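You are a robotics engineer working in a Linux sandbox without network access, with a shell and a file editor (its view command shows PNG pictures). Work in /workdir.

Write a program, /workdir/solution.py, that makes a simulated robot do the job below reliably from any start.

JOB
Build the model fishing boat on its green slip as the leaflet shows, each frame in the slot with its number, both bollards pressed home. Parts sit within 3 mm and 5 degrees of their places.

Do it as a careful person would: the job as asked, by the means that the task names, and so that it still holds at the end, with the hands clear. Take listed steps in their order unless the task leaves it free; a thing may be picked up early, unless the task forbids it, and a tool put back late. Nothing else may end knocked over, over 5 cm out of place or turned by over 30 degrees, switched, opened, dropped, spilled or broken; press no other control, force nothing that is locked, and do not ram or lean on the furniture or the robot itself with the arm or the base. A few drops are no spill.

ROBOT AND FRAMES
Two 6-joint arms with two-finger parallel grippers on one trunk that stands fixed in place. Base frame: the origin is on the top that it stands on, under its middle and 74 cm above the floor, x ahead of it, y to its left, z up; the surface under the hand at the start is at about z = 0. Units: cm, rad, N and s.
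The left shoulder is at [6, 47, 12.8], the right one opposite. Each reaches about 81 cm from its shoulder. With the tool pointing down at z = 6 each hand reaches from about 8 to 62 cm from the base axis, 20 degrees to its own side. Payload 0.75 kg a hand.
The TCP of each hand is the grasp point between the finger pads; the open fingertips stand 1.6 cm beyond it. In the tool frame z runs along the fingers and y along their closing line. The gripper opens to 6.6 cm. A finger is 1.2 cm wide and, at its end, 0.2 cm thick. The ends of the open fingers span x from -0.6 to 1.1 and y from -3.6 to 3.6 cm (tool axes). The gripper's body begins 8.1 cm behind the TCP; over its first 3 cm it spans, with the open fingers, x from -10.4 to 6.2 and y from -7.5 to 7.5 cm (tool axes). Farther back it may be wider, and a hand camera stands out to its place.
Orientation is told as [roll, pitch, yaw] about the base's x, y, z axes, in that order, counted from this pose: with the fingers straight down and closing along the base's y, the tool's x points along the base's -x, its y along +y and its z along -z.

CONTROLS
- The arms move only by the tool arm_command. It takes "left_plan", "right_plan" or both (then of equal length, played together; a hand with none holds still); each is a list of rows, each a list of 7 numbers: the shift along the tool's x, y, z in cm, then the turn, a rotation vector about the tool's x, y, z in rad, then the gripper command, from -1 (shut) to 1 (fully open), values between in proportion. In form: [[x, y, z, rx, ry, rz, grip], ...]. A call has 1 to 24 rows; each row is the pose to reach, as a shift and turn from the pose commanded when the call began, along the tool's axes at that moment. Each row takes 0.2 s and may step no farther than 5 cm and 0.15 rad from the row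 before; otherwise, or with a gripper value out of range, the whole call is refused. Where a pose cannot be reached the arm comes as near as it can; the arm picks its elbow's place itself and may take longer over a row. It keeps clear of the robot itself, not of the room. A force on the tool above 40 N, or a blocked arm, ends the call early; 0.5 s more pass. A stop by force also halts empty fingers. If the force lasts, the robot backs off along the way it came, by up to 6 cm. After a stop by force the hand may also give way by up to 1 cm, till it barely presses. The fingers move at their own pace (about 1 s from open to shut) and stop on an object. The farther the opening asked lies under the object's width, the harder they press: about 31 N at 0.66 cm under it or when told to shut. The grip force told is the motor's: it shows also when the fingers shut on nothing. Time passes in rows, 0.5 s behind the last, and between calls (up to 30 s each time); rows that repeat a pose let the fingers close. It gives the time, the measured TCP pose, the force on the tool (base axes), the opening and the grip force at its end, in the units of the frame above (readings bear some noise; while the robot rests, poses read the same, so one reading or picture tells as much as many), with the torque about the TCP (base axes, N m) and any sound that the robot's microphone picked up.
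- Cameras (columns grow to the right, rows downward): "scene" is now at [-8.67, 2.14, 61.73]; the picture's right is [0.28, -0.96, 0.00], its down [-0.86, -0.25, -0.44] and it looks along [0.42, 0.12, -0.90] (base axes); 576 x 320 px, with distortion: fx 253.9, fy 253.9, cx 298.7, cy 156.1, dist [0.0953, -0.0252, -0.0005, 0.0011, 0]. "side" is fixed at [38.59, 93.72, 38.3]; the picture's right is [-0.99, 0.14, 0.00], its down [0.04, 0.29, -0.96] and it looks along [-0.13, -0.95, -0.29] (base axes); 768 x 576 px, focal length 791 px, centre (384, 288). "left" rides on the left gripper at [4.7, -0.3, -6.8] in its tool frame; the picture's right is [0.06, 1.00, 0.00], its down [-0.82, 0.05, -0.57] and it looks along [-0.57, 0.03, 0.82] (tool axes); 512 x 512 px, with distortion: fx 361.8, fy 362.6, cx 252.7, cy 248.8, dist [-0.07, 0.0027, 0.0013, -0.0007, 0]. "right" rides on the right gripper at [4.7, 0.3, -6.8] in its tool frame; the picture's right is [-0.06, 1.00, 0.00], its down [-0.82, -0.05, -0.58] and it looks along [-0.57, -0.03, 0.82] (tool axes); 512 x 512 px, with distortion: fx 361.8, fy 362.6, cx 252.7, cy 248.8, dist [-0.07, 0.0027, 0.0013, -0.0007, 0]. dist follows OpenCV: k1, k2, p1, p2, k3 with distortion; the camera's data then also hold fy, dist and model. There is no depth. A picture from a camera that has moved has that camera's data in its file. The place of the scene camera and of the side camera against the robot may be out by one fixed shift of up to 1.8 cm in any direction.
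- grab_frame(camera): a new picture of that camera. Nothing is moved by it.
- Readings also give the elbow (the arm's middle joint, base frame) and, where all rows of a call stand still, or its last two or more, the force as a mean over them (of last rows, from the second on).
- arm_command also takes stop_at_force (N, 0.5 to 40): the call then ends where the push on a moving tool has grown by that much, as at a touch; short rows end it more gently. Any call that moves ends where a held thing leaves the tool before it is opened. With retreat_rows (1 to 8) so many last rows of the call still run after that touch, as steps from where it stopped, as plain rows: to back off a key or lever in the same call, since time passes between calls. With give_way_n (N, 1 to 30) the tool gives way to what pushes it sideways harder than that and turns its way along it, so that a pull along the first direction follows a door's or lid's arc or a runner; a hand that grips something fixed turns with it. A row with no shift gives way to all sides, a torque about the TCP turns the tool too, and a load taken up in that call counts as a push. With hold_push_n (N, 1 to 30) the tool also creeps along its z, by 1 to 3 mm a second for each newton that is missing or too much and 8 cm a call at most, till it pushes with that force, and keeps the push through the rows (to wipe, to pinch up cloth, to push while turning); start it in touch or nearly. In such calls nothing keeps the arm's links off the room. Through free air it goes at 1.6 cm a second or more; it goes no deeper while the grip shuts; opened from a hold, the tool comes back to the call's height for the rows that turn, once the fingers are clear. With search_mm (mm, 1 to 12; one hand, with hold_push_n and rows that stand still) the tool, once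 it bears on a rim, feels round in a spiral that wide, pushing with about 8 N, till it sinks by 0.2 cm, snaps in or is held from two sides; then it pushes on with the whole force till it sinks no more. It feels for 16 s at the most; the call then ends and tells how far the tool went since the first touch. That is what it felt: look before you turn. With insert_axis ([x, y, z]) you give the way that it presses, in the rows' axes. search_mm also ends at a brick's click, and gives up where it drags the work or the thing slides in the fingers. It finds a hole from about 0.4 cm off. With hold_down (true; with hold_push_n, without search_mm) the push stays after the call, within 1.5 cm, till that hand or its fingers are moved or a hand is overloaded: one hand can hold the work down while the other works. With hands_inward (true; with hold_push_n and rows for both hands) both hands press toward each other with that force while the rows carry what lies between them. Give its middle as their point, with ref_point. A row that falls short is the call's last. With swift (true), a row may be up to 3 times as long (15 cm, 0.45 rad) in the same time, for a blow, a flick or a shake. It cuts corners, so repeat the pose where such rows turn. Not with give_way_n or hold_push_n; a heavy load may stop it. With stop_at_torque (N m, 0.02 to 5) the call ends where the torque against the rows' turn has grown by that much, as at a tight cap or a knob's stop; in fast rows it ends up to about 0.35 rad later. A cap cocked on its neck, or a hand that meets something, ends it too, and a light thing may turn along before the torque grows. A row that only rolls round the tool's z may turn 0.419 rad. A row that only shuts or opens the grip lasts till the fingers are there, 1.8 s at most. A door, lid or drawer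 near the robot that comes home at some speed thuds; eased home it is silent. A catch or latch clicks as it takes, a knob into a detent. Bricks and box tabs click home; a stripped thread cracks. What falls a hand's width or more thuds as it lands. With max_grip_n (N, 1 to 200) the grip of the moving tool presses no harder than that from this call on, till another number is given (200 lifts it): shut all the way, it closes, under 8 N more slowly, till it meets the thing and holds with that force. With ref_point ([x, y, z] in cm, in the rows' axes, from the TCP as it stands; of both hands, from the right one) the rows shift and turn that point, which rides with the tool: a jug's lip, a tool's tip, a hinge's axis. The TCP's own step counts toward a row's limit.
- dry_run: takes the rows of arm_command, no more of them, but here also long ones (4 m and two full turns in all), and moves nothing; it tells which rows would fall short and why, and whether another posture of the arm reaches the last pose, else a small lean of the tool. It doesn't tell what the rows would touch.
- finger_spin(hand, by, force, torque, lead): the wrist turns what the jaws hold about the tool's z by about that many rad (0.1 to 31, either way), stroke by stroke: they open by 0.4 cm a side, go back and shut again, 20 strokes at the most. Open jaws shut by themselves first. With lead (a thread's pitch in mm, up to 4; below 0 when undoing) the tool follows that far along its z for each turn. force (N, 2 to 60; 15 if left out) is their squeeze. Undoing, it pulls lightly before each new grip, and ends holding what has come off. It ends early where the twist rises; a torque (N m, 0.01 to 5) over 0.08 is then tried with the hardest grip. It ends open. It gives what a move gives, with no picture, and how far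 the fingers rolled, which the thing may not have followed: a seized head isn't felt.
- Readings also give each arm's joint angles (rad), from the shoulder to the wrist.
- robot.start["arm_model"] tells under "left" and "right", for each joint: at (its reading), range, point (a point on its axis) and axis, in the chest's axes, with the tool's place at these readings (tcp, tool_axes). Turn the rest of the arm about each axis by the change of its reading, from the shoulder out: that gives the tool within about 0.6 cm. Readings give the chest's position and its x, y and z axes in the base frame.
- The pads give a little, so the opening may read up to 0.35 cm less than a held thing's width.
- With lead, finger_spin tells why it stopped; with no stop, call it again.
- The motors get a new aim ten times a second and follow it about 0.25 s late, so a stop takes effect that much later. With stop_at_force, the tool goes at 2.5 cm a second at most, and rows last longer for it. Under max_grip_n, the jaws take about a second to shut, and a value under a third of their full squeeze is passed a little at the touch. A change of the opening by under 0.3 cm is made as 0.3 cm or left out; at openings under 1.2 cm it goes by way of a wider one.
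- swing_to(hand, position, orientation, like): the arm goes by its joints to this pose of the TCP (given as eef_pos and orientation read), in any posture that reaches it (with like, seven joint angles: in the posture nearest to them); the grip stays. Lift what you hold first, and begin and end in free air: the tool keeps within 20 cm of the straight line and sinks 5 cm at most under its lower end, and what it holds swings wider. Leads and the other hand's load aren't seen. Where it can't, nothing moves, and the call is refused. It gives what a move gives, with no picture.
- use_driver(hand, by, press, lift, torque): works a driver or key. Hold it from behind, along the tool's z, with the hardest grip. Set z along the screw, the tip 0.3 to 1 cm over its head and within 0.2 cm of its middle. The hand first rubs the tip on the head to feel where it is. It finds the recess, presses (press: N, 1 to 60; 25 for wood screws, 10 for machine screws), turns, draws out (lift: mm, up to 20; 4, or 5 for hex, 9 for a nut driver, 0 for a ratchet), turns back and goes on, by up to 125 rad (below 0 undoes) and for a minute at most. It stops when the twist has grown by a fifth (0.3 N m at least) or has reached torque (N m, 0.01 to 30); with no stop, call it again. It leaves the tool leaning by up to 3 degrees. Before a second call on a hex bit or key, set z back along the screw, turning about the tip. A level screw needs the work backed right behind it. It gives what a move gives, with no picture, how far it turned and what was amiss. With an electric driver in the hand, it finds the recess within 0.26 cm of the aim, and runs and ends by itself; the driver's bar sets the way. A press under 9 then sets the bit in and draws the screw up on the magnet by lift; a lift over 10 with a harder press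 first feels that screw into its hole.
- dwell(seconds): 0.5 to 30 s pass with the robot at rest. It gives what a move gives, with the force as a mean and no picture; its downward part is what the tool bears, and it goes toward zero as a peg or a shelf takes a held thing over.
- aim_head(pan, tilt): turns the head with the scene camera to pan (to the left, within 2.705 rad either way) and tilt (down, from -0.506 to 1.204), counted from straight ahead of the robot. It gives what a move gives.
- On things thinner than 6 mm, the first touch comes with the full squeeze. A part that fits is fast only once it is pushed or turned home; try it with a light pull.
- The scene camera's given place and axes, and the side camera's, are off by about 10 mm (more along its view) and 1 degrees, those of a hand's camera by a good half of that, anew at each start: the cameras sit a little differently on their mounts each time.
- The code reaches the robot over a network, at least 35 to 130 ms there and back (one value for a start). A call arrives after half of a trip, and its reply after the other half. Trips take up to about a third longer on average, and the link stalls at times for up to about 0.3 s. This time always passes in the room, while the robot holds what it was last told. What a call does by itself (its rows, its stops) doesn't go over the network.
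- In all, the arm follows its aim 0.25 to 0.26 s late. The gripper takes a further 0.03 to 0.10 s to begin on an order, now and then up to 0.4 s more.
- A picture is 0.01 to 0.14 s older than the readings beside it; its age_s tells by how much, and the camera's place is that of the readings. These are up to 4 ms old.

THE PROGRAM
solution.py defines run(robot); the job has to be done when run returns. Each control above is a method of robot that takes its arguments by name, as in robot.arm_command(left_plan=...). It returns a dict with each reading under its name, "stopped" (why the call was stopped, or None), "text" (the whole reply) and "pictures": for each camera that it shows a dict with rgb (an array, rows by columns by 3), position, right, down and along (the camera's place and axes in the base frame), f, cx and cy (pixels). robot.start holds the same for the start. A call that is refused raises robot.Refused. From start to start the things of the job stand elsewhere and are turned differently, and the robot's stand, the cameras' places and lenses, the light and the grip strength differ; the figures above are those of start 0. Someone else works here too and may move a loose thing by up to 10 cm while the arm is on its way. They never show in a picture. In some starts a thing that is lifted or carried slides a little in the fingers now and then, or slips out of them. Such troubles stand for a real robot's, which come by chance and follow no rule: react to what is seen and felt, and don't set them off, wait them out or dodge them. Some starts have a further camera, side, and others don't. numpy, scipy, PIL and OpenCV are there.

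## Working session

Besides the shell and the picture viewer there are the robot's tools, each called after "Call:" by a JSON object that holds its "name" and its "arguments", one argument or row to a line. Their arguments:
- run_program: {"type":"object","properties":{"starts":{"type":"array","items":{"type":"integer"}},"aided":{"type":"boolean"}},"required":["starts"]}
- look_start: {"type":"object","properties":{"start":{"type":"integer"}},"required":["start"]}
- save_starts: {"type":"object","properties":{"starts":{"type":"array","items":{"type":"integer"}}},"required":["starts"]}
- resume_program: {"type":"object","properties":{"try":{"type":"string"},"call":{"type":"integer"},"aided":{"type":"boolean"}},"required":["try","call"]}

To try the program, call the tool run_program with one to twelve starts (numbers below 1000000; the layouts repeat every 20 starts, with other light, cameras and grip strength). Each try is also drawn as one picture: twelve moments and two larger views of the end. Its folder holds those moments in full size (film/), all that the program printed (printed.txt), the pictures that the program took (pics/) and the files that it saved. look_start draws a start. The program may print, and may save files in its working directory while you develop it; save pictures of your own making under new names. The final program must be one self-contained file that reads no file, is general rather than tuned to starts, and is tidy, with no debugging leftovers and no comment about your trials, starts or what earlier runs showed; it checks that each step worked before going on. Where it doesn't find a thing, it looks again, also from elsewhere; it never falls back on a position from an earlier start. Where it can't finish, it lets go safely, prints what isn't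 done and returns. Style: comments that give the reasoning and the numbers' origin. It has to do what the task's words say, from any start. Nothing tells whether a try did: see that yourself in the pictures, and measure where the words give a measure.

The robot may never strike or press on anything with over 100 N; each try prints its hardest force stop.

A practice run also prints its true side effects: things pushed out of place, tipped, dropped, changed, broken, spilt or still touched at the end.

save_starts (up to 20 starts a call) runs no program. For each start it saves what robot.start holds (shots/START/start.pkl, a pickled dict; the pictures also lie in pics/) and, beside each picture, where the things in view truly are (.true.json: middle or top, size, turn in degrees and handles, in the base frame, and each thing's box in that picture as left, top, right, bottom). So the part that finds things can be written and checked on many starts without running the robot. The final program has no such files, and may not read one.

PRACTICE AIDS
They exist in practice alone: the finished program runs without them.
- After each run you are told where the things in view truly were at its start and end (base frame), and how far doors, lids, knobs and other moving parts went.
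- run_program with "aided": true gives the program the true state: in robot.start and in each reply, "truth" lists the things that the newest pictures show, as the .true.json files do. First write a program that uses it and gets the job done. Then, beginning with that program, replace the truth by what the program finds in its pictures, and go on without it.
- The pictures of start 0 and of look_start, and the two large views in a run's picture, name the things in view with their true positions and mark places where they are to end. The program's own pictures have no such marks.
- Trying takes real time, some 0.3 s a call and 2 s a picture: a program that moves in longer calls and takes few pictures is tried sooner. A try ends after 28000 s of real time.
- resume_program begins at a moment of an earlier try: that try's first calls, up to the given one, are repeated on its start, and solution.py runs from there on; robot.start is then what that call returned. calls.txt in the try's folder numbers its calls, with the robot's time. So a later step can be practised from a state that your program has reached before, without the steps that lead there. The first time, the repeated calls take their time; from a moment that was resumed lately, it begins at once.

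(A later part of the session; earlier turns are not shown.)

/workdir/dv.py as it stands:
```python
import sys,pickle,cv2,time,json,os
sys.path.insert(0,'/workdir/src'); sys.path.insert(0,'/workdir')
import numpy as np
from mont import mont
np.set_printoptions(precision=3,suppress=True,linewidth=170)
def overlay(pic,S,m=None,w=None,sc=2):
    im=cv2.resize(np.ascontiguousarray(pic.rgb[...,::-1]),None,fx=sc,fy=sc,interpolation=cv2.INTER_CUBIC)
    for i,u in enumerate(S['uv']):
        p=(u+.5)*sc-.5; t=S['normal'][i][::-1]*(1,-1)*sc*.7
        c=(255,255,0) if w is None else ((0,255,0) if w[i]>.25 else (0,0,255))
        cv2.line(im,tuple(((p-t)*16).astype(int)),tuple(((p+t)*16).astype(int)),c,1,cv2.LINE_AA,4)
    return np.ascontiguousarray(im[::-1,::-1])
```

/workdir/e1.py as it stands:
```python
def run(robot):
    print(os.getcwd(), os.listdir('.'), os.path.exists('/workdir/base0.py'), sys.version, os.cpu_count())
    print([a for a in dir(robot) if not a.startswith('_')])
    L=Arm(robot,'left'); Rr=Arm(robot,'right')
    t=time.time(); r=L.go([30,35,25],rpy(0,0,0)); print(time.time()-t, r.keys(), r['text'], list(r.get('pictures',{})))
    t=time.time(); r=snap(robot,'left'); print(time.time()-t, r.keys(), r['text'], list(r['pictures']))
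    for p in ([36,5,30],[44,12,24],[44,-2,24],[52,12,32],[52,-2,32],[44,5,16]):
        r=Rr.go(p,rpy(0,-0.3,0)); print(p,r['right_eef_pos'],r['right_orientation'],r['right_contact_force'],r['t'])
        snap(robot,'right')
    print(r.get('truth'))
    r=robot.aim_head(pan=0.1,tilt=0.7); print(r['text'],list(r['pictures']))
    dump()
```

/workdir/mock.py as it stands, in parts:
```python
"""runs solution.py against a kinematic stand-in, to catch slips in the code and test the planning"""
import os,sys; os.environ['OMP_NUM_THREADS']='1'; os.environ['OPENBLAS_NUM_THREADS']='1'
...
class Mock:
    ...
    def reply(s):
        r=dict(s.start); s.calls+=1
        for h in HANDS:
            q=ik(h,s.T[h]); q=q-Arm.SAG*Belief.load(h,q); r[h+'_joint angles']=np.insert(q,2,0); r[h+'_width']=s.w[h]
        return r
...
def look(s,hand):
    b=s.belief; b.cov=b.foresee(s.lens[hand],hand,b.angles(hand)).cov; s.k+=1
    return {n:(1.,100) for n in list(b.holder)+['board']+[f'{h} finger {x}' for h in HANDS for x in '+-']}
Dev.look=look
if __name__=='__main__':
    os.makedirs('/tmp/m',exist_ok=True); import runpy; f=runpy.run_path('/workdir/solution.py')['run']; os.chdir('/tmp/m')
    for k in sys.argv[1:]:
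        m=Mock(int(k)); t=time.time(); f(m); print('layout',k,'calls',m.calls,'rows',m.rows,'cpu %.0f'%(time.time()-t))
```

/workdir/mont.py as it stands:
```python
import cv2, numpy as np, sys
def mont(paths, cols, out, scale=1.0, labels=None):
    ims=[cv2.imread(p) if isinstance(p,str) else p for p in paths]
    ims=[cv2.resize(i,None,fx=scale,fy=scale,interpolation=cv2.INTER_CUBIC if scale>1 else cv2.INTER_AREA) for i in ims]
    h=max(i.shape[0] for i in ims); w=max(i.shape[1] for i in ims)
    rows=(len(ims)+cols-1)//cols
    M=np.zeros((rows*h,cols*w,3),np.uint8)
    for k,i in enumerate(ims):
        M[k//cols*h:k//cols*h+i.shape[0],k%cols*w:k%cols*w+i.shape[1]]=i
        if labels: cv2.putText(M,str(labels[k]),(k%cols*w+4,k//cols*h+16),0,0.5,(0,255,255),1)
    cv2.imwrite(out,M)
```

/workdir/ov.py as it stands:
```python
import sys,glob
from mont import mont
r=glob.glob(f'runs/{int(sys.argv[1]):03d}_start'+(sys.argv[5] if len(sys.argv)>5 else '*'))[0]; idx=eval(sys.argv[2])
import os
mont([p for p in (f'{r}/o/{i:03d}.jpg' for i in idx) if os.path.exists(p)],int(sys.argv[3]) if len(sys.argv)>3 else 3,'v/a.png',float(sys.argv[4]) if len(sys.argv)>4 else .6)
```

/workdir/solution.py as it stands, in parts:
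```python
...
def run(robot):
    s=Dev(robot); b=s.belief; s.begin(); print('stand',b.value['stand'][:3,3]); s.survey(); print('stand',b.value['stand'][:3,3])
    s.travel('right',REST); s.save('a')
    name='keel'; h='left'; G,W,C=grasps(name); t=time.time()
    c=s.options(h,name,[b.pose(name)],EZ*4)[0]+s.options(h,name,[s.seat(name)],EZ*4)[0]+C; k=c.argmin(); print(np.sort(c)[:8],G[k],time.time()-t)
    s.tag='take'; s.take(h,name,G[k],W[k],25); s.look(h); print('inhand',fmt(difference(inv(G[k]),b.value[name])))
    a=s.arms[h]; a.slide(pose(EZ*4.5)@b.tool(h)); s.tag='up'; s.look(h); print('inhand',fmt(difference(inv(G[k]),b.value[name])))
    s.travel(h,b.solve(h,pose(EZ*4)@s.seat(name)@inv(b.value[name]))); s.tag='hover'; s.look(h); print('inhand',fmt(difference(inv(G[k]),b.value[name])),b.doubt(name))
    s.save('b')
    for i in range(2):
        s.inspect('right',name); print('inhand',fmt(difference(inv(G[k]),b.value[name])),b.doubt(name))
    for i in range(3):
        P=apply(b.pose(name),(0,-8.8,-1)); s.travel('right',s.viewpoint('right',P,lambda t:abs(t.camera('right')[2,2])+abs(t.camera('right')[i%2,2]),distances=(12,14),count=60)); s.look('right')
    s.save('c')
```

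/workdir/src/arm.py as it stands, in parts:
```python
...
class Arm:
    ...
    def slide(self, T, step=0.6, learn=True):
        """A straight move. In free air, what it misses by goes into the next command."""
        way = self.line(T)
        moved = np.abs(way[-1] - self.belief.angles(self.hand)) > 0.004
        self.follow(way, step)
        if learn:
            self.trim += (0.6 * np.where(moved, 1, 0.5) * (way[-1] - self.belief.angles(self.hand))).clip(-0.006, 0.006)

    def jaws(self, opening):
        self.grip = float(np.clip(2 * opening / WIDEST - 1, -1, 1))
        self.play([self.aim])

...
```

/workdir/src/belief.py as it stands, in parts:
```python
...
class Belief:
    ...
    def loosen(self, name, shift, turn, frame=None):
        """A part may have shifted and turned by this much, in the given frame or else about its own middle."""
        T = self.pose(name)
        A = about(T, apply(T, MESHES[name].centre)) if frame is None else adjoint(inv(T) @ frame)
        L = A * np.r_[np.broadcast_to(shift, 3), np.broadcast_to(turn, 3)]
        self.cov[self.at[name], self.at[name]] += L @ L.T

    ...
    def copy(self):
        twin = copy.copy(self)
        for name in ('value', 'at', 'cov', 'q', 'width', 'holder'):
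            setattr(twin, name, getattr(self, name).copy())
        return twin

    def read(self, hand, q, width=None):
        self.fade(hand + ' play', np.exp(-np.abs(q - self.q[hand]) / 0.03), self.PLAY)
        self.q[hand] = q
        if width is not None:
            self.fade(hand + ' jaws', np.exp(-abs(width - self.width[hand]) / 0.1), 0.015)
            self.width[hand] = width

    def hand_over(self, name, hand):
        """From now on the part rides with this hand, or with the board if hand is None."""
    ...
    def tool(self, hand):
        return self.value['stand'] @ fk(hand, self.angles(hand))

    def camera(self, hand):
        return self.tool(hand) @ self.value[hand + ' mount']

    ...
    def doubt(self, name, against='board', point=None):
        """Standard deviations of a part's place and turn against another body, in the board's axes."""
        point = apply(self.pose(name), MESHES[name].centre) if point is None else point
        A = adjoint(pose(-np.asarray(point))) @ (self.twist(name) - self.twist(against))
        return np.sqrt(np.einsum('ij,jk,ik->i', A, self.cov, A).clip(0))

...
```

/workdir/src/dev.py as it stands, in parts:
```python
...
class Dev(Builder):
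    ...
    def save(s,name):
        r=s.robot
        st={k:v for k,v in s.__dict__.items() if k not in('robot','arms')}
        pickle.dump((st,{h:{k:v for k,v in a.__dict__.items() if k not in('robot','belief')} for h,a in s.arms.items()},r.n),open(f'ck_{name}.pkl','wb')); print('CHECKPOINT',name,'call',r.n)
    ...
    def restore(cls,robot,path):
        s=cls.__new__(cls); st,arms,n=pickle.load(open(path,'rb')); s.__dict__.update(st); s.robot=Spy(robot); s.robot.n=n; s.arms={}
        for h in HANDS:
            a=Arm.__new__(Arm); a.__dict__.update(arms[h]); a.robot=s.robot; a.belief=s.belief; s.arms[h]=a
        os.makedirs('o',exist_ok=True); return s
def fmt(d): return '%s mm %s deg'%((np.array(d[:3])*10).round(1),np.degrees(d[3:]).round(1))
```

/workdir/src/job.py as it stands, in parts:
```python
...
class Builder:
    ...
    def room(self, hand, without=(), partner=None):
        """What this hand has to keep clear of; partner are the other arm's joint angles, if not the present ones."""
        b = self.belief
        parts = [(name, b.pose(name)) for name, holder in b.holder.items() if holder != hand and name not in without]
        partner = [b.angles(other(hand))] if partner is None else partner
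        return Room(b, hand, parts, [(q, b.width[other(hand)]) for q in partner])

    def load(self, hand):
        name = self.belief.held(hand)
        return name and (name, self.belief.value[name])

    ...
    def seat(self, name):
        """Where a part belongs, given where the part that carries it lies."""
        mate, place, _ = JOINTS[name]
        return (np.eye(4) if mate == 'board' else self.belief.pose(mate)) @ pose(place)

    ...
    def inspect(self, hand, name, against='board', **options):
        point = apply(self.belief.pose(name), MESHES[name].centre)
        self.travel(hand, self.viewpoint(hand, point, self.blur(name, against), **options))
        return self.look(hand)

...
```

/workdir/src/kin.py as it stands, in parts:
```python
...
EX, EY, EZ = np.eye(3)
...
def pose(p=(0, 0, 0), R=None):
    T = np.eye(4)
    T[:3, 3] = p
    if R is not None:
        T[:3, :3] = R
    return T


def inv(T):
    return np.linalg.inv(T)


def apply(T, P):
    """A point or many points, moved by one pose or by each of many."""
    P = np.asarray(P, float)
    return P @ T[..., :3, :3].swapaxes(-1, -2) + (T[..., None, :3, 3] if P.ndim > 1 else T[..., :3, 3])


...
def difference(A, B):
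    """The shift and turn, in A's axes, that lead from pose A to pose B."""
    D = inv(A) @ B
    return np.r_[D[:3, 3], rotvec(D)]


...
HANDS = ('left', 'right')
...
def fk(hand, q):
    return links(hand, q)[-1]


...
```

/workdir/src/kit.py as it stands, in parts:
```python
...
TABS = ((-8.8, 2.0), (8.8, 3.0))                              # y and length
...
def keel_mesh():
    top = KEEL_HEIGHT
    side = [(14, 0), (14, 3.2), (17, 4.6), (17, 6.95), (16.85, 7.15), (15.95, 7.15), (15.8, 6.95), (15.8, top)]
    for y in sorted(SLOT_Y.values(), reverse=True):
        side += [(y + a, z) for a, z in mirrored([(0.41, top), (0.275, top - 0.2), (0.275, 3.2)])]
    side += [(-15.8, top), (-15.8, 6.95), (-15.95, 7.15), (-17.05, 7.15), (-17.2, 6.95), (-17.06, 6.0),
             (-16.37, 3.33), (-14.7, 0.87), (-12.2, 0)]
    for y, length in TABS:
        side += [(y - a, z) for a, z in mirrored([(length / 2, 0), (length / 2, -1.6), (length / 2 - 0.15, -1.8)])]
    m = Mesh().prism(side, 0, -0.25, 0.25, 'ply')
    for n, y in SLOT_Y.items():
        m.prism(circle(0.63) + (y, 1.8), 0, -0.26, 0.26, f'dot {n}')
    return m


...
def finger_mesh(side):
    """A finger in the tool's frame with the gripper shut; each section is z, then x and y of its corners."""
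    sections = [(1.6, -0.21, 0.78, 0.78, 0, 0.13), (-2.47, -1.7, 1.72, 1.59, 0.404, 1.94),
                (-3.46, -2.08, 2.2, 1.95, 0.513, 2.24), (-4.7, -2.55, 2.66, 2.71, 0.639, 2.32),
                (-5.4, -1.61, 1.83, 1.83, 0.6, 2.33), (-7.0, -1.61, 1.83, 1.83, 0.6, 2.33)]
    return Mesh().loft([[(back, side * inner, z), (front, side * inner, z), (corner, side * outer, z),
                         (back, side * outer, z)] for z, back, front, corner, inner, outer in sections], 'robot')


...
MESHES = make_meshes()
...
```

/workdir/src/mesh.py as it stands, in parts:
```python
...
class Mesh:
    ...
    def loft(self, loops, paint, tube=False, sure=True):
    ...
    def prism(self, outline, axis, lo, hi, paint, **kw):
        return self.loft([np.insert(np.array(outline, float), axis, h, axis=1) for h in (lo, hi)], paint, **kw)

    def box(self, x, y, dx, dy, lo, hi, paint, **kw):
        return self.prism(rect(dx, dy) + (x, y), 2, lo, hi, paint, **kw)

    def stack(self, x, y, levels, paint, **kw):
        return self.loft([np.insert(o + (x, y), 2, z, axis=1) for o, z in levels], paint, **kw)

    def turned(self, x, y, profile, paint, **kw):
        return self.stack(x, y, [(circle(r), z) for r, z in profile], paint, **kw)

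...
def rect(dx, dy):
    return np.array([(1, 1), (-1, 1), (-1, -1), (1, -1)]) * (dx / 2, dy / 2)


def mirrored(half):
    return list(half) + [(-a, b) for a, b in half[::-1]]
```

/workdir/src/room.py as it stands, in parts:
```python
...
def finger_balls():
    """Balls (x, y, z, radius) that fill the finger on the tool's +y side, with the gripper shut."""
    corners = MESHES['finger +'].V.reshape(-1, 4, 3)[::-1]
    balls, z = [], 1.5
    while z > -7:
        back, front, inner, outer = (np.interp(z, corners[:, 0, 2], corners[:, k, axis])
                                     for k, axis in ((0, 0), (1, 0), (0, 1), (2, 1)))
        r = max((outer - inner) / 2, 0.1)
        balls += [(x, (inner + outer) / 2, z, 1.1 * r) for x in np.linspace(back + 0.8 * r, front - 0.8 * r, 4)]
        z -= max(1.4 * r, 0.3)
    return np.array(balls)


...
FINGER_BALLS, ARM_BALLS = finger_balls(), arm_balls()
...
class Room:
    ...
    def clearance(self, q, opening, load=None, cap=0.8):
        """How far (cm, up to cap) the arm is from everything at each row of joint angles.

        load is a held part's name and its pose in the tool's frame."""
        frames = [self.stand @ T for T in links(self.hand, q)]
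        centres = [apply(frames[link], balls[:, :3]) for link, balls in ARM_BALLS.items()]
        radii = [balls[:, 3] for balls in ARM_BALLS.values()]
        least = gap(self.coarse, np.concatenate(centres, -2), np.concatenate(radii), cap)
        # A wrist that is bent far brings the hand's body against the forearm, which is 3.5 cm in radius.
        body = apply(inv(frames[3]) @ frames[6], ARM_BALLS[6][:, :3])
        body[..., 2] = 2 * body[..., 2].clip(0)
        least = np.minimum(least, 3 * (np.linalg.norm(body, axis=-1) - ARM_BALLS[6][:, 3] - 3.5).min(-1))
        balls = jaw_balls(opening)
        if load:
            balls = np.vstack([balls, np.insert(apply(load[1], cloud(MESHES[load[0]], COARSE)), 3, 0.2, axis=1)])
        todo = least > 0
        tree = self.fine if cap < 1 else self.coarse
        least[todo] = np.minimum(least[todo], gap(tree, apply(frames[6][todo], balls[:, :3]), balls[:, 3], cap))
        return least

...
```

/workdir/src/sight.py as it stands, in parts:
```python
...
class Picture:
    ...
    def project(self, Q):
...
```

View /workdir/v/a.png

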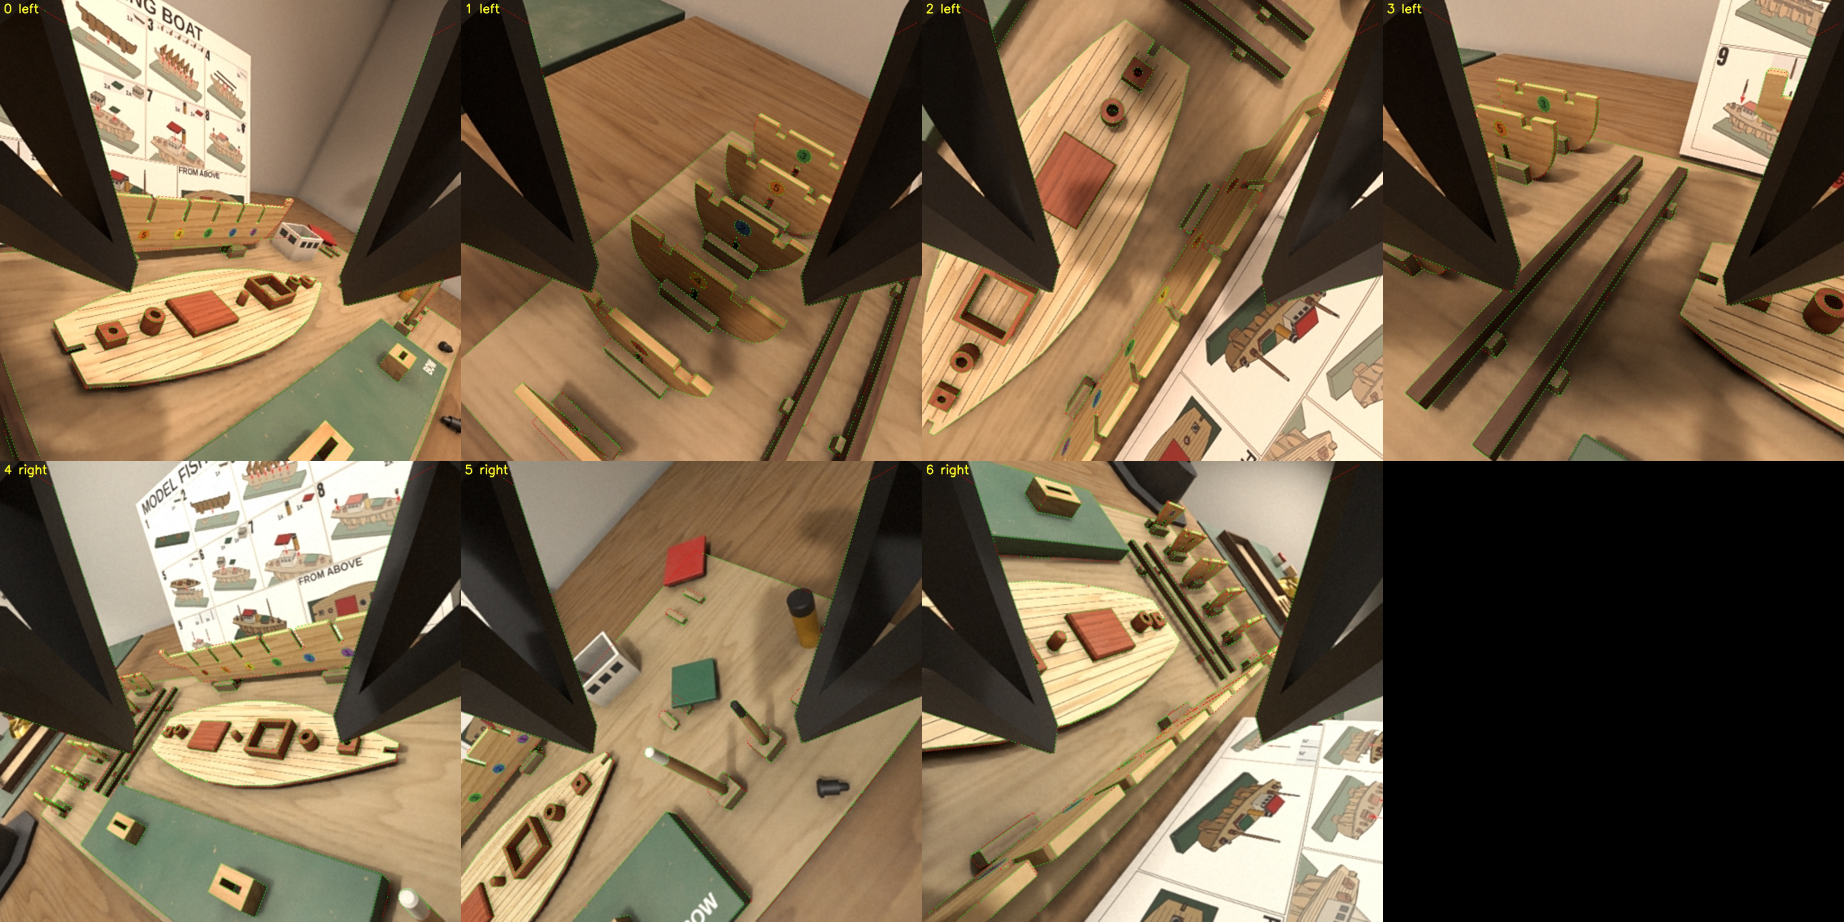

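```bash
cd /workdir && python - <<'E'
s=open('src/room.py').read()
s=s.replace('''        body = apply(inv(frames[3]) @ frames[6], ARM_BALLS[6][:, :3])
        body[..., 2] = 2 * body[..., 2].clip(0)
        least = np.minimum(least, 3 * (np.linalg.norm(body, axis=-1) - ARM_BALLS[6][:, 3] - 3.5).min(-1))
''','''        outer = ARM_BALLS[6][np.hypot(*ARM_BALLS[6].T[:2]) > 5]
        body = apply(inv(frames[3]) @ frames[6], outer[:, :3])
        body[..., 2] = body[..., 2].clip(0)
        least = np.minimum(least, 3 * (np.linalg.norm(body, axis=-1) - outer[:, 3] - 3.5).min(-1))
''')
open('src/room.py','w').write(s)
s=open('solution.py').read()
a=s.index('    s=Dev(robot)'); b=s.index("    name='keel'")
s=s[:a]+"    s=Dev.restore(robot,'/workdir/runs/010_start5/ck_a.pkl'); b=s.belief\n"+s[b:]
open('solution.py','w').write(s)
E
python mock.py 5; tail -3 runs/010_start5/calls.txt
```

```text
[1.088 1.09  1.868 1.895 2.007 2.165 2.17  2.296] [[ 0.     1.     0.     0.   ]
 [ 0.866  0.    -0.5    0.549]
 [-0.5    0.    -0.866  5.431]
 [ 0.     0.     0.     1.   ]] 0.5583224296569824
20 46.3 s grab_frame
21 51.9 s arm_command
22 53.3 s arm_commandTraceback (most recent call last):
  File "/workdir/mock.py", line 33, in <module>
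    m=Mock(int(k)); t=time.time(); f(m); print('layout',k,'calls',m.calls,'rows',m.rows,'cpu %.0f'%(time.time()-t))
                                   ~^^^
  File "/workdir/solution.py", line 7, in run
    s.tag='take'; s.take(h,name,G[k],W[k],25); s.look(h); print('inhand',fmt(difference(inv(G[k]),b.value[name])))
                  ~~~~~~^^^^^^^^^^^^^^^^^^^^^
  File "/workdir/src/job.py", line 113, in take
    arm.jaws(min(width + 2.4, WIDEST))
    ~~~~~~~~^^^^^^^^^^^^^^^^^^^^^^^^^^
  File "/workdir/src/arm.py", line 89, in jaws
    self.play([self.aim])
    ~~~~~~~~~^^^^^^^^^^^^
  File "/workdir/src/arm.py", line 55, in play
    raise Trouble(f"the {self.hand} arm stopped short: {self.reply['stopped']}")
arm.Trouble: the left arm stopped short: None
```

Call:
{"name": "resume_program", "arguments": {
  "try": "010_start5",
  "call": 21
}}

```text
start 5: the program ran to its end; ended at 95 s after 25 calls; force stops 0; side effects: mb keel is still touched; picture: runs/011_start5/film.png
truly, at the start (base frame, cm): boat keel middle [46.3, -0.1, 5.4], turned -90.0 degrees; red dot frame middle [25.7, 33.5, 3.5], turned 0.0 degrees; orange dot frame middle [41.3, 33.5, 3.5], turned 0.0 degrees; yellow dot frame middle [30.9, 33.5, 3.5], turned 0.0 degrees; green dot frame middle [46.5, 33.5, 3.5], turned 0.0 degrees; blue dot frame middle [36.1, 33.5, 3.5], turned 0.0 degrees; purple dot frame middle [20.5, 33.5, 3.5], turned 0.0 degrees; deck stringer middle [35.5, 20.8, 2.2], turned 0.0 degrees; deck stringer middle [35.5, 24.4, 2.2], turned 0.0 degrees; boat deck middle [36.7, 0.0, 2.7], turned -90.0 degrees; white wheelhouse middle [45.0, -22.7, 3.0], turned -99.0 degrees; wheelhouse roof middle [48.4, -39.5, 1.5], turned 132.0 degrees; hatch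 cover middle [34.5, -27.7, 1.8], turned 140.0 degrees; boat funnel middle [28.4, -37.5, 3.8], turned -1.0 degrees; tall mast middle [25.0, -22.5, 7.2], turned -90.0 degrees; short mast middle [25.0, -27.5, 5.4], turned -90.0 degrees
truly, at the end (base frame, cm): boat keel middle [22.9, 0.1, 11.1], turned -90.0 degrees; red dot frame middle [25.7, 33.5, 3.5], turned 0.0 degrees; orange dot frame middle [41.3, 33.5, 3.5], turned 0.0 degrees; yellow dot frame middle [30.9, 33.5, 3.5], turned 0.0 degrees; green dot frame middle [46.5, 33.5, 3.5], turned 0.0 degrees; blue dot frame middle [36.1, 33.5, 3.5], turned 0.0 degrees; purple dot frame middle [20.5, 33.5, 3.5], turned 0.0 degrees; deck stringer middle [35.5, 20.8, 2.2], turned 0.0 degrees; deck stringer middle [35.5, 24.4, 2.2], turned 0.0 degrees; boat deck middle [36.7, 0.0, 2.7], turned -90.0 degrees; white wheelhouse middle [45.0, -22.7, 3.0], turned -99.0 degrees; wheelhouse roof middle [48.4, -39.5, 1.5], turned 132.0 degrees; hatch cover middle [34.5, -27.7, 1.8], turned 140.0 degrees; boat funnel middle [28.4, -37.5, 3.8], turned -1.0 degrees; tall mast middle [25.0, -22.5, 7.2], turned -90.0 degrees; short mast middle [25.0, -27.5, 5.4], turned -90.0 degrees
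[1.088 1.09  1.868 1.895 2.007 2.165 2.17  2.296] [[ 0.     1.     0.     0.   ]
 [ 0.866  0.    -0.5    0.549]
 [-0.5    0.    -0.866  5.431]
 [ 0.     0.     0.     1.   ]] 0.5137827396392822
  [7 l take] jump 0.9 
  [8 l take] jump 0.6 
  [9 l take] jump 0.6 
at grasp [-0.035  0.058 -0.202 -0.006 -0.003  0.003]
width 0.41 23.5
  [10 l take] jump 1.1 keel:0.55/82
inhand [-0.3 -0.6 -2.3] mm [ 0.   0.4 -0.2] deg
  [11 l up] jump 1.3 keel:0.58/93
inhand [-0.2 -0.7 -2.3] mm [ 0.   0.2 -0.1] deg
  [12 l hover] jump 1.0 keel:0.63/178 tall mast:0.48/21 short mast:0.39/18 left finger +:0.50/175
inhand [-0.1 -0.6 -2.2] mm [ 0.   0.1 -0. ] deg [0.043 0.031 0.022 0.002 0.013 0.002]
CHECKPOINT b call 35
  [13 r hover] jump 1.5 keel:0.85/517 left finger -:0.13/47
inhand [ 1.  -0.5 -2.1] mm [ 0.  -0.9  0. ] deg [0.018 0.018 0.026 0.002 0.003 0.001]
  [14 r hover] jump 0.8 keel:0.82/501 left finger +:0.46/70 left finger -:0.00/60
inhand [ 0.9 -0.4 -2.1] mm [ 0.  -0.9  0. ] deg [0.017 0.015 0.024 0.001 0.002 0.001]
  [15 r hover] jump 1.2 keel:0.72/359
  [16 r hover] jump 1.7 keel:0.74/356
  [17 r hover] jump 0.4 keel:0.72/370
CHECKPOINT c call 46
```

```bash
cd /workdir && python ov.py 11 "[9,12,13,15,16,17]" 3 .62
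```

```text
(no output)
```

View /workdir/v/a.png

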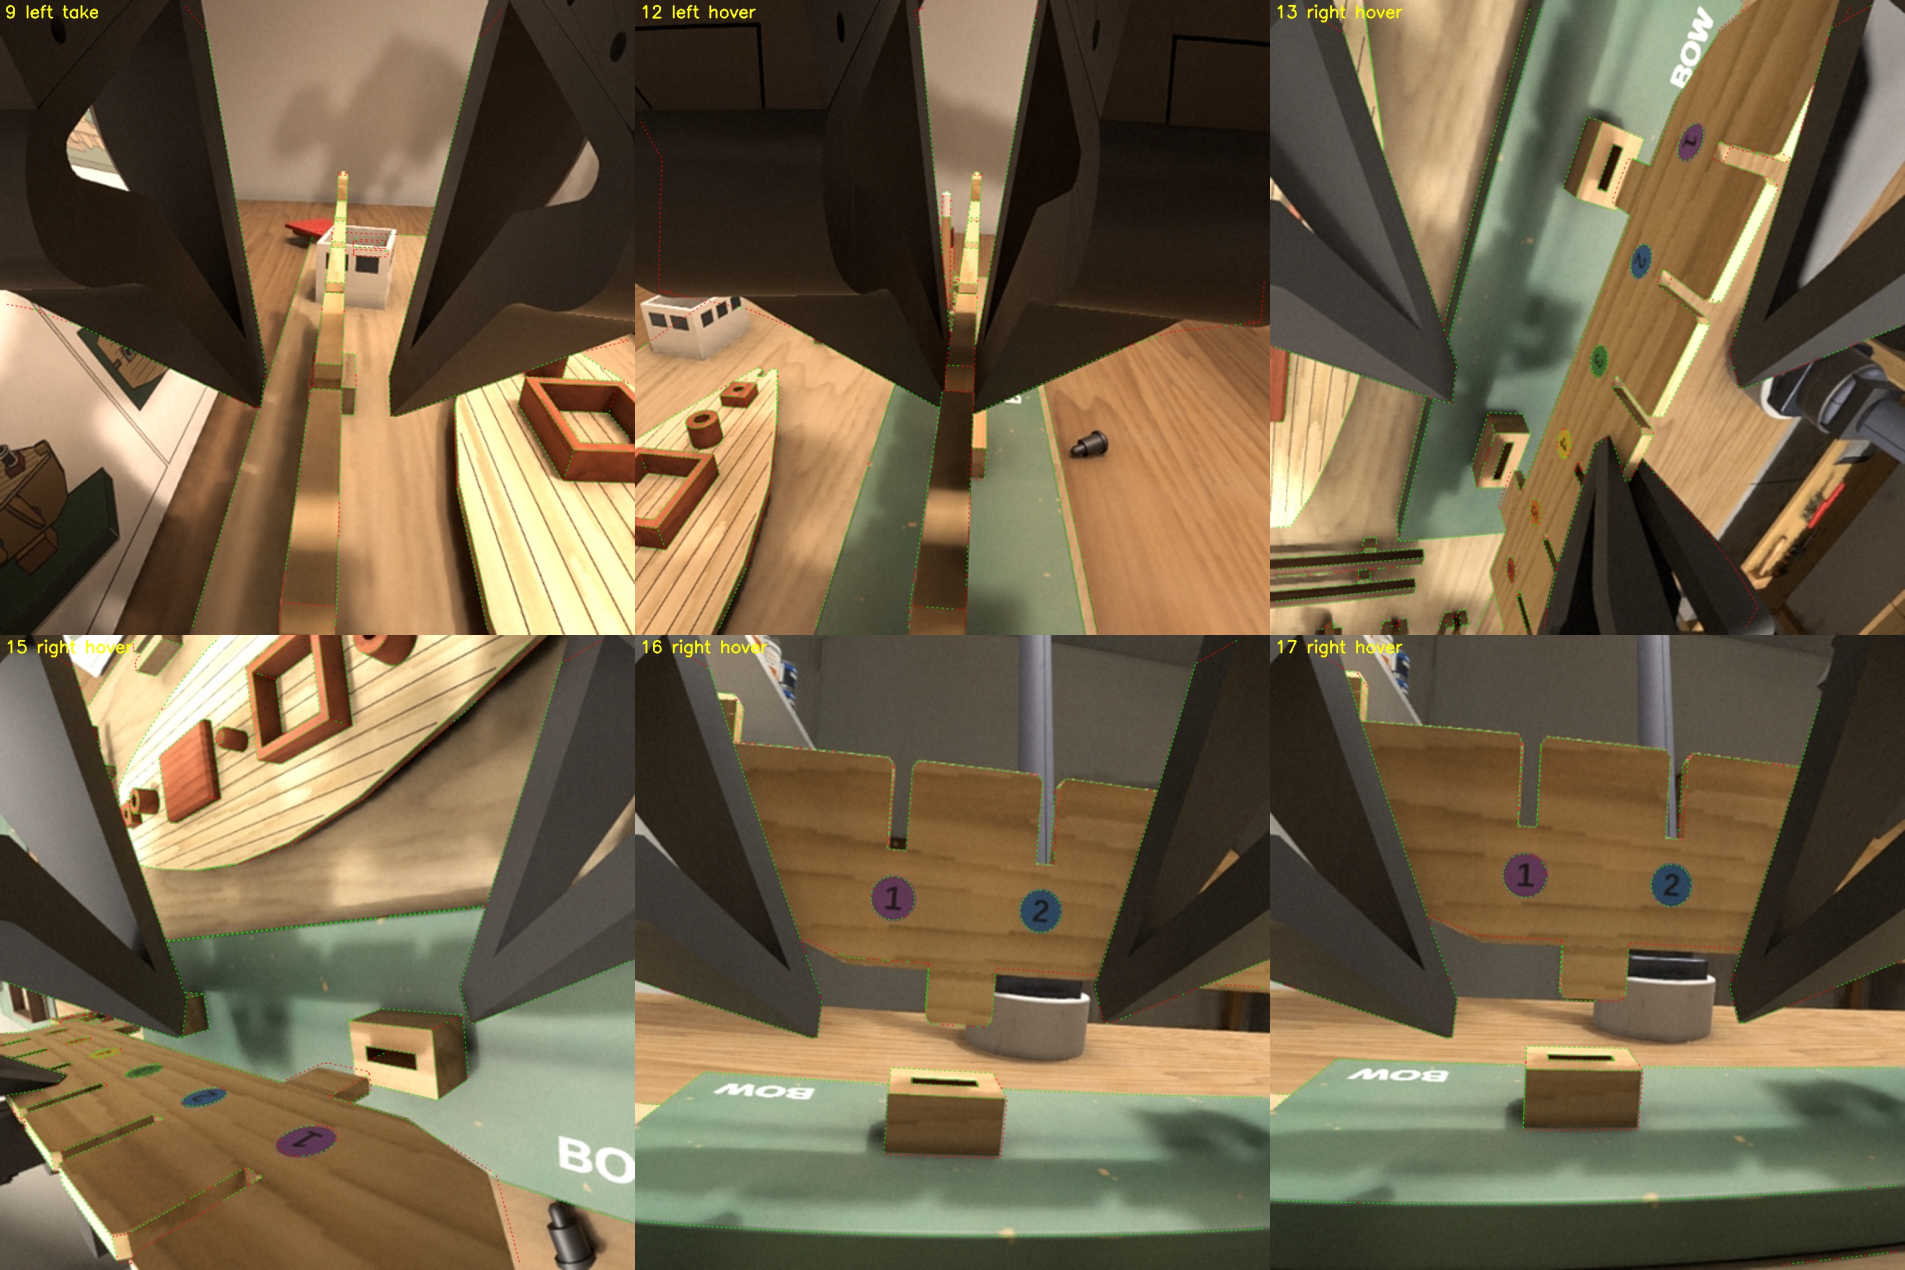

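```bash
cd /workdir && cat > zoom.py <<'E'
"""zoom.py RUN 'list of (k, part, point, halfwidth_px)' : refits picture k and shows a crop round a point of a part"""
import os; os.environ['OMP_NUM_THREADS']='1'; os.environ['OPENBLAS_NUM_THREADS']='1'
from dv import *
from dev import *
import glob
r=glob.glob(f'runs/{int(sys.argv[1]):03d}_start'+(sys.argv[3] if len(sys.argv)>3 else '*'))[0]; ims=[]
for k,name,P,hw in eval(sys.argv[2]):
    data,hand,b=pickle.load(open(f'{r}/o/{k:03d}.pkl','rb')); pic=Picture(data); sup=b.see(pic,hand); sc=max(1,round(300/hw))
    u=pic.project(apply(inv(b.camera(hand))@(b.pose(name) if name in b.holder else np.eye(4)),P)); S,m,w=b.seen
    im=overlay(pic,S,m,w,sc)[::-1,::-1]; c=((u+.5)*sc).astype(int)
    im=cv2.copyMakeBorder(np.ascontiguousarray(im),300,300,300,300,0); c=c.clip(0,512*sc)
    ims.append(np.ascontiguousarray(im[c[1]:c[1]+600,c[0]:c[0]+600][::-1,::-1])); print(k,name,sup.get(name),'mm/px %.2f'%(np.linalg.norm(apply(inv(b.camera(hand))@(b.pose(name) if name in b.holder else np.eye(4)),P))/36.2),'zoom',sc)
mont(ims,min(3,len(ims)),'v/a.png')
E
python zoom.py 11 "[(16,'keel',(0,-8.8,-1),50),(15,'keel',(0,-8.8,-1),50),(13,'keel',(0,8.8,-1),50),(14,'keel',(0,-8.8,-1),50),(17,'keel',(0,-11,4.5),50),(13,'keel',(0,-12,0),75)]"
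```

```text
16 keel (np.float64(0.7219101123595506), np.int64(356)) mm/px 0.38 zoom 6
15 keel (np.float64(0.7325905292479109), np.int64(359)) mm/px 0.37 zoom 6
13 keel (np.float64(0.8423076923076923), np.int64(520)) mm/px 0.74 zoom 6
14 keel (np.float64(0.8234126984126984), np.int64(504)) mm/px 0.56 zoom 6
17 keel (np.float64(0.7243243243243244), np.int64(370)) mm/px 0.39 zoom 6
13 keel (np.float64(0.8423076923076923), np.int64(520)) mm/px 0.50 zoom 4
```

View /workdir/v/a.png

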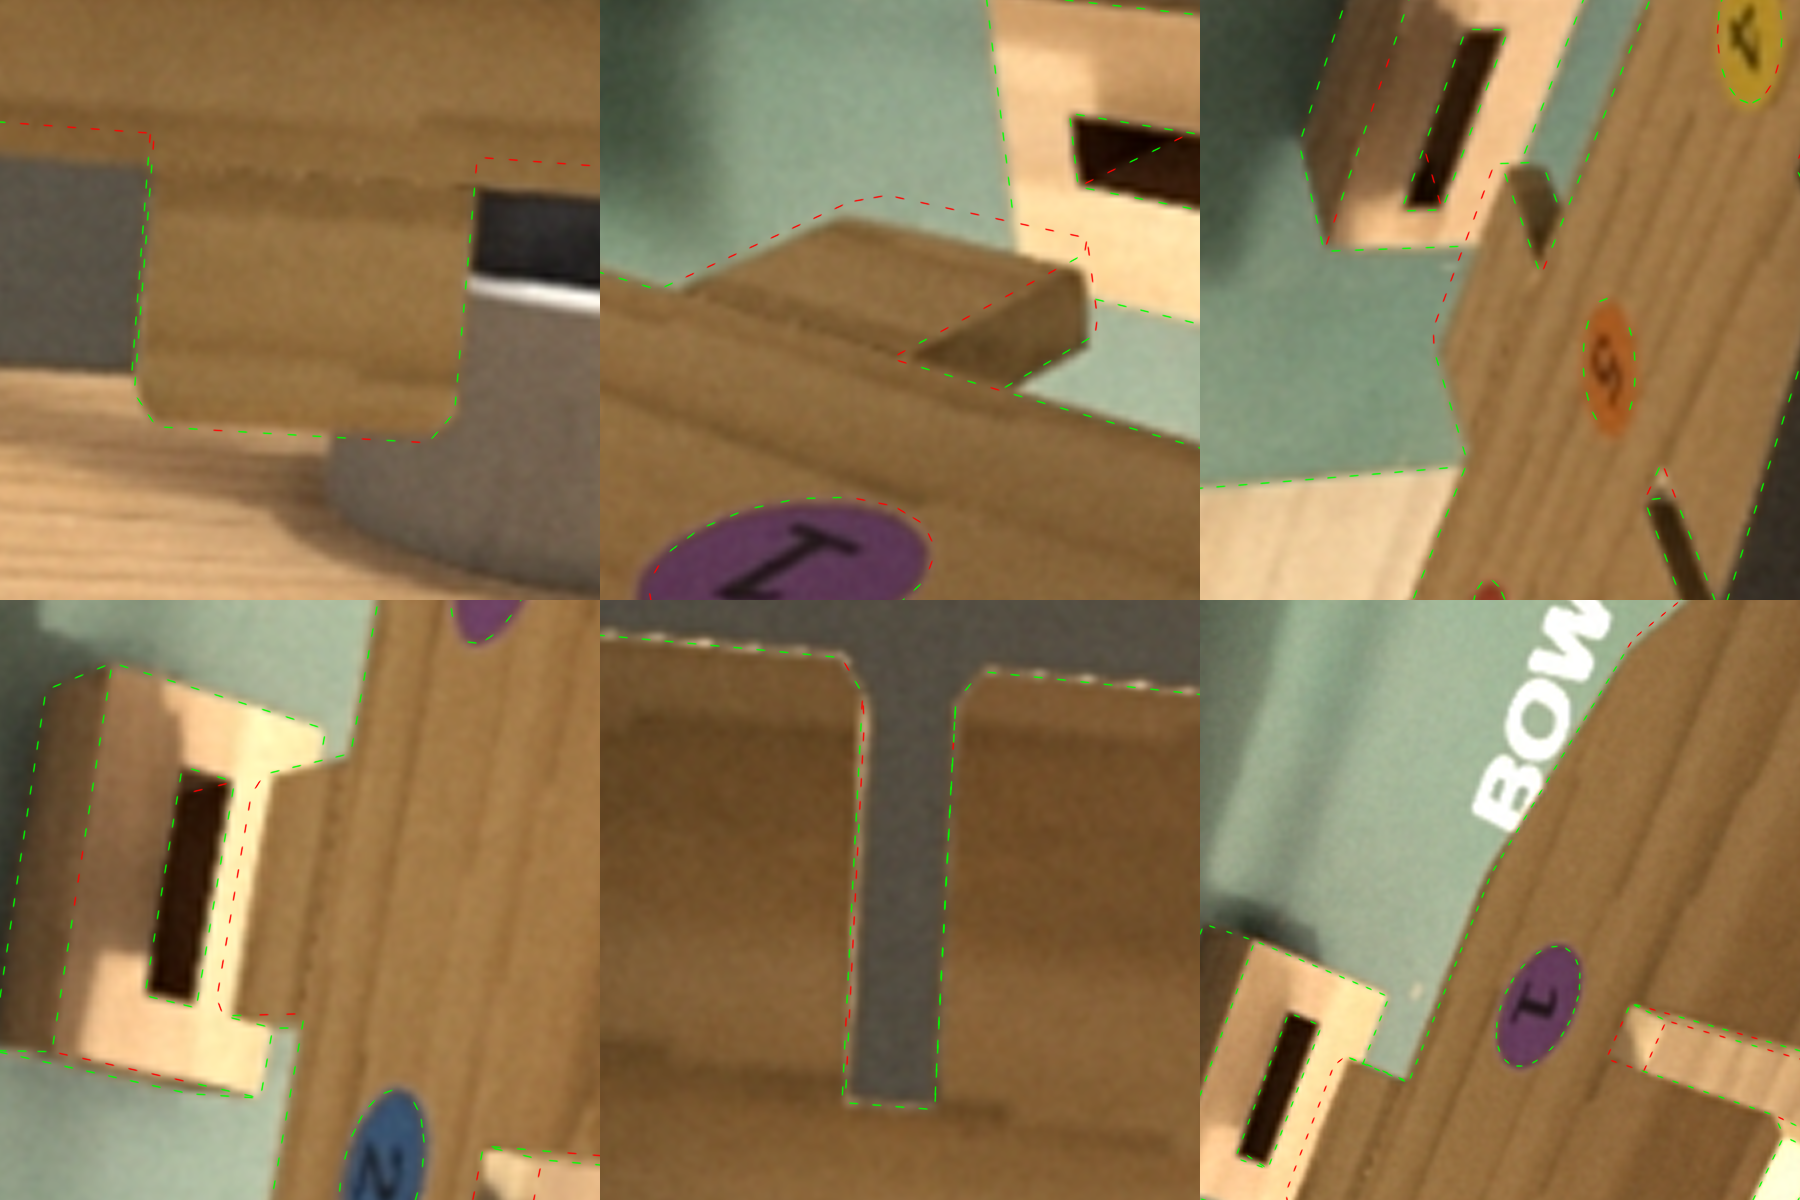

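```bash
cd /workdir && python - <<'E'
s=open('src/kit.py').read()
s=s.replace('''        side += [(y - a, z) for a, z in mirrored([(length / 2, 0), (length / 2, -1.6), (length / 2 - 0.15, -1.8)])]
    m = Mesh().prism(side, 0, -0.25, 0.25, 'ply')
''','''        side += [(y - a, z) for a, z in mirrored([(length / 2, 0), (length / 2, -1.6)])]
    m = Mesh().prism(side, 0, -0.25, 0.25, 'ply').lead_in(0, 0.9, 0.5, 26.2, 0, 'ply')
    for y, length in TABS:
        m.lead_in(0, y, 0.5, length, -1.6, 'ply')
''')
s=s.replace('''    return Mesh().loft([[(back, side * inner, z), (front, side * inner, z), (corner, side * outer, z),
                         (back, side * outer, z)] for z, back, front, corner, inner, outer in sections], 'robot')
''','''    m = Mesh().loft([[(back, side * inner, z), (front, side * inner, z), (corner, side * outer, z),
                      (back, side * outer, z)] for z, back, front, corner, inner, outer in sections], 'robot')
    return m.box(0.1, side * 3.0, 3.8, 2.4, -7.0, -4.4, 'unknown', sure=False)
''')
open('src/kit.py','w').write(s)
s=open('src/mesh.py').read()
s=s.replace('''    def turned(self''','''    def lead_in(self, x, y, dx, dy, z, paint):
        """The taper under a box that guides it into its seat."""
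        return self.stack(x, y, [(rect(dx - 0.3, dy - 0.3), z - 0.2), (rect(dx, dy), z)], paint)

    def turned(self''')
open('src/mesh.py','w').write(s)
s=open('src/room.py').read()
s=s.replace("corners = MESHES['finger +'].V.reshape(-1, 4, 3)[::-1]","corners = MESHES['finger +'].V[:-8].reshape(-1, 4, 3)[::-1]")
open('src/room.py','w').write(s)
s=open('mock.py').read()
s=s.replace("Dev.look=look","""Dev.look=look
_restore=Dev.restore.__func__
def restore(cls,robot,path):
    s=_restore(cls,robot,path)
    for h in HANDS: robot.T[h]=fk(h,s.arms[h].aim); robot.w[h]=s.belief.width[h]
    return s
Dev.restore=classmethod(restore)""")
open('mock.py','w').write(s)
E
python zoom.py 11 "[(12,'keel',(0,0,4),250),(9,'keel',(0,0,4),250)]"
cat > solution.py <<'E'
import sys; sys.path.insert(0,'/workdir/src')
from dev import *
def run(robot):
    s=Dev.restore(robot,'/workdir/runs/011_start5/ck_b.pkl'); b=s.belief; name='keel'; h='left'; a=s.arms[h]
    s.inspect('right',name); s.tag='align'
    def rep(T): print('   miss',fmt(difference(T,b.pose(name))),'F',a.reply[h+'_contact_force'],'trim',(a.trim*1e3).round(1),'inhand',fmt(difference(I0,b.value[name])))
    I0=b.value[name].copy()
    for z in (3,2.4,2.4,2.4,2.4,2.4):
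        T=s.seat(name)@pose(EZ*z); a.slide(T@inv(b.value[name])); rep(T); s.look('right'); rep(T)
    s.save('d'); s.tag='in'
    for z in (1.4,.7,0,-.4):
        T=s.seat(name)@pose(EZ*z); a.slide(T@inv(b.value[name]),.3,False); b.loosen(name,.03,.005); s.look('right'); print(z); rep(T)
    b.hand_over(name,None); a.jaws(1.6); b.loosen(name,.1,.02); s.look('right'); print(fmt(difference(s.seat(name),b.pose(name))))
    a.slide(b.tool(h)@BACK); s.look(h); s.look('right'); print(fmt(difference(s.seat(name),b.pose(name))),b.doubt(name)); s.save('e')
E
python mock.py 5 | tail -3
```

```text
12 keel (np.float64(0.6179775280898876), np.int64(178)) mm/px 0.29 zoom 1
9 keel (np.float64(0.7352941176470589), np.int64(68)) mm/px 0.29 zoom 1
[-1.3 -0.6 -2.4] mm [-0.2 -0.1 -0.1] deg [0.011 0.011 0.017 0.002 0.002 0.001]
CHECKPOINT e call 48
layout 5 calls 13 rows 75 cpu 2
```

Call:
{"name": "resume_program", "arguments": {
  "try": "011_start5",
  "call": 35
}}

```text
start 5: the program ran to its end; ended at 105 s after 27 calls; force stops 0; side effects: none; picture: runs/012_start5/film.png
truly, at the start (base frame, cm): boat keel middle [46.3, -0.1, 5.4], turned -90.0 degrees; red dot frame middle [25.7, 33.5, 3.5], turned 0.0 degrees; orange dot frame middle [41.3, 33.5, 3.5], turned 0.0 degrees; yellow dot frame middle [30.9, 33.5, 3.5], turned 0.0 degrees; green dot frame middle [46.5, 33.5, 3.5], turned 0.0 degrees; blue dot frame middle [36.1, 33.5, 3.5], turned 0.0 degrees; purple dot frame middle [20.5, 33.5, 3.5], turned 0.0 degrees; deck stringer middle [35.5, 20.8, 2.2], turned 0.0 degrees; deck stringer middle [35.5, 24.4, 2.2], turned 0.0 degrees; boat deck middle [36.7, 0.0, 2.7], turned -90.0 degrees; white wheelhouse middle [45.0, -22.7, 3.0],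 turned -99.0 degrees; wheelhouse roof middle [48.4, -39.5, 1.5], turned 132.0 degrees; hatch cover middle [34.5, -27.7, 1.8], turned 140.0 degrees; boat funnel middle [28.4, -37.5, 3.8], turned -1.0 degrees; tall mast middle [25.0, -22.5, 7.2], turned -90.0 degrees; short mast middle [25.0, -27.5, 5.4], turned -90.0 degrees
truly, at the end (base frame, cm): boat keel middle [23.0, -0.1, 7.6], turned -90.0 degrees; red dot frame middle [25.7, 33.5, 3.5], turned 0.0 degrees; orange dot frame middle [41.3, 33.5, 3.5], turned 0.0 degrees; yellow dot frame middle [30.9, 33.5, 3.5], turned 0.0 degrees; green dot frame middle [46.5, 33.5, 3.5], turned 0.0 degrees; blue dot frame middle [36.1, 33.5, 3.5], turned 0.0 degrees; purple dot frame middle [20.5, 33.5, 3.5], turned 0.0 degrees; deck stringer middle [35.5, 20.8, 2.2], turned 0.0 degrees; deck stringer middle [35.5, 24.4, 2.2], turned 0.0 degrees; boat deck middle [36.7, 0.0, 2.7], turned -90.0 degrees; white wheelhouse middle [45.0, -22.7, 3.0], turned -99.0 degrees; wheelhouse roof middle [48.4, -39.5, 1.5], turned 132.0 degrees; hatch cover middle [34.5, -27.7, 1.8], turned 140.0 degrees; boat funnel middle [28.4, -37.5, 3.8], turned -1.0 degrees; tall mast middle [25.0, -22.5, 7.2], turned -90.0 degrees; short mast middle [25.0, -27.5, 5.4], turned -90.0 degrees
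  2.7 -1.3] mm [ 0.5  0.3 -0.1] deg F [-0.7, 1.6, -2.3] trim [ 0.5  1.3 -1.4 -2.7  2.   4.1] inhand [-0.1  0.3  0.2] mm [0.  0.1 0. ] deg
  [16 r align] jump 0.4 keel:0.78/613 left finger -:0.43/44
   miss [-0.9  2.7 -1.4] mm [ 0.5  0.4 -0.1] deg F [-0.7, 1.6, -2.3] trim [ 0.5  1.3 -1.4 -2.7  2.   4.1] inhand [-0.   0.3  0.2] mm [-0.   0.1  0. ] deg
   miss [ 1.6  2.4 -1.3] mm [ 0.4 -0.1  0.3] deg F [-0.5, 5.1, -2.7] trim [ 1.2  1.4 -2.1  0.1  0.5  1.5] inhand [-0.   0.3  0.2] mm [-0.   0.1  0. ] deg
  [17 r align] jump 0.4 keel:0.80/596 left finger -:0.50/44
   miss [ 1.2  2.2 -1.2] mm [0.4 0.  0.4] deg F [-0.5, 5.1, -2.7] trim [ 1.2  1.4 -2.1  0.1  0.5  1.5] inhand [-0.1  0.4  0.2] mm [-0.   0.1  0. ] deg
   miss [-0.5  1.   0.1] mm [ 0.2  0.2 -0. ] deg F [-2.5, 4.5, -1.7] trim [ 1.6  1.6 -1.9 -0.7 -1.4  1.8] inhand [-0.1  0.4  0.2] mm [-0.   0.1  0. ] deg
  [18 r align] jump 0.2 keel:0.82/609 left finger -:0.53/43
   miss [0.  0.9 0.3] mm [0.1 0.1 0. ] deg F [-2.5, 4.5, -1.7] trim [ 1.6  1.6 -1.9 -0.7 -1.4  1.8] inhand [-0.   0.4  0.3] mm [-0.   0.1  0. ] deg
   miss [ 0.8 -1.4  1.8] mm [-0.4 -0.   0.1] deg F [0.5, -2.0, 0.9] trim [ 2.1  1.9 -1.1 -2.3 -0.2  3. ] inhand [-0.   0.4  0.3] mm [-0.   0.1  0. ] deg
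  [19 r align] jump 0.5 keel:0.86/613 left finger -:0.51/45
   miss [ 0.7 -0.9  1.3] mm [-0.3  0.   0. ] deg F [0.5, -2.0, 0.9] trim [ 2.1  1.9 -1.1 -2.3 -0.2  3. ] inhand [-0.   0.4  0.3] mm [-0.1  0.1  0. ] deg
CHECKPOINT d call 49
  [20 r in] jump 0.4 keel:0.78/544
1.4
   miss [ 0.7 -0.2  0.6] mm [-0.1  0.   0.1] deg F [0.6, -0.4, 2.9] trim [ 2.1  1.9 -1.1 -2.3 -0.2  3. ] inhand [-0.1  0.6  0.4] mm [-0.   0.2  0.1] deg
  [21 r in] jump 0.2 keel:0.86/522
0.7
   miss [ 0.8 -0.1 -0.4] mm [-0.1  0.2  0.2] deg F [0.8, -0.1, 3.8] trim [ 2.1  1.9 -1.1 -2.3 -0.2  3. ] inhand [-0.3  0.7  0.4] mm [ 0.1  0.5 -0.1] deg
  [22 r in] jump 0.6 keel:0.85/522
0
   miss [ 0.7 -0.3  1.8] mm [-0.1  0.1  0.1] deg F [-0.1, 1.0, 7.2] trim [ 2.1  1.9 -1.1 -2.3 -0.2  3. ] inhand [-0.4  0.8  0.4] mm [ 0.2  0.4 -0.2] deg
  [23 r in] jump 0.1 keel:0.82/525
-0.4
   miss [ 0.7 -0.5  5.5] mm [-0.2  0.2  0.1] deg F [1.0, 3.5, 11.4] trim [ 2.1  1.9 -1.1 -2.3 -0.2  3. ] inhand [-0.6  1.2  0.4] mm [ 0.5  0.8 -0.3] deg
  [24 r in] jump 0.1 left finger -:0.38/61
[ 0.8 -0.2  1.9] mm [ 0.2 -0.8 -0.1] deg
  [25 l in] jump 0.5 short mast:0.35/17
  [26 r in] jump 0.6 left finger -:0.42/80
[ 0.8 -0.4  2.1] mm [ 0.  -0.8 -0. ] deg [0.01  0.013 0.015 0.002 0.002 0.001]
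CHECKPOINT e call 62
```

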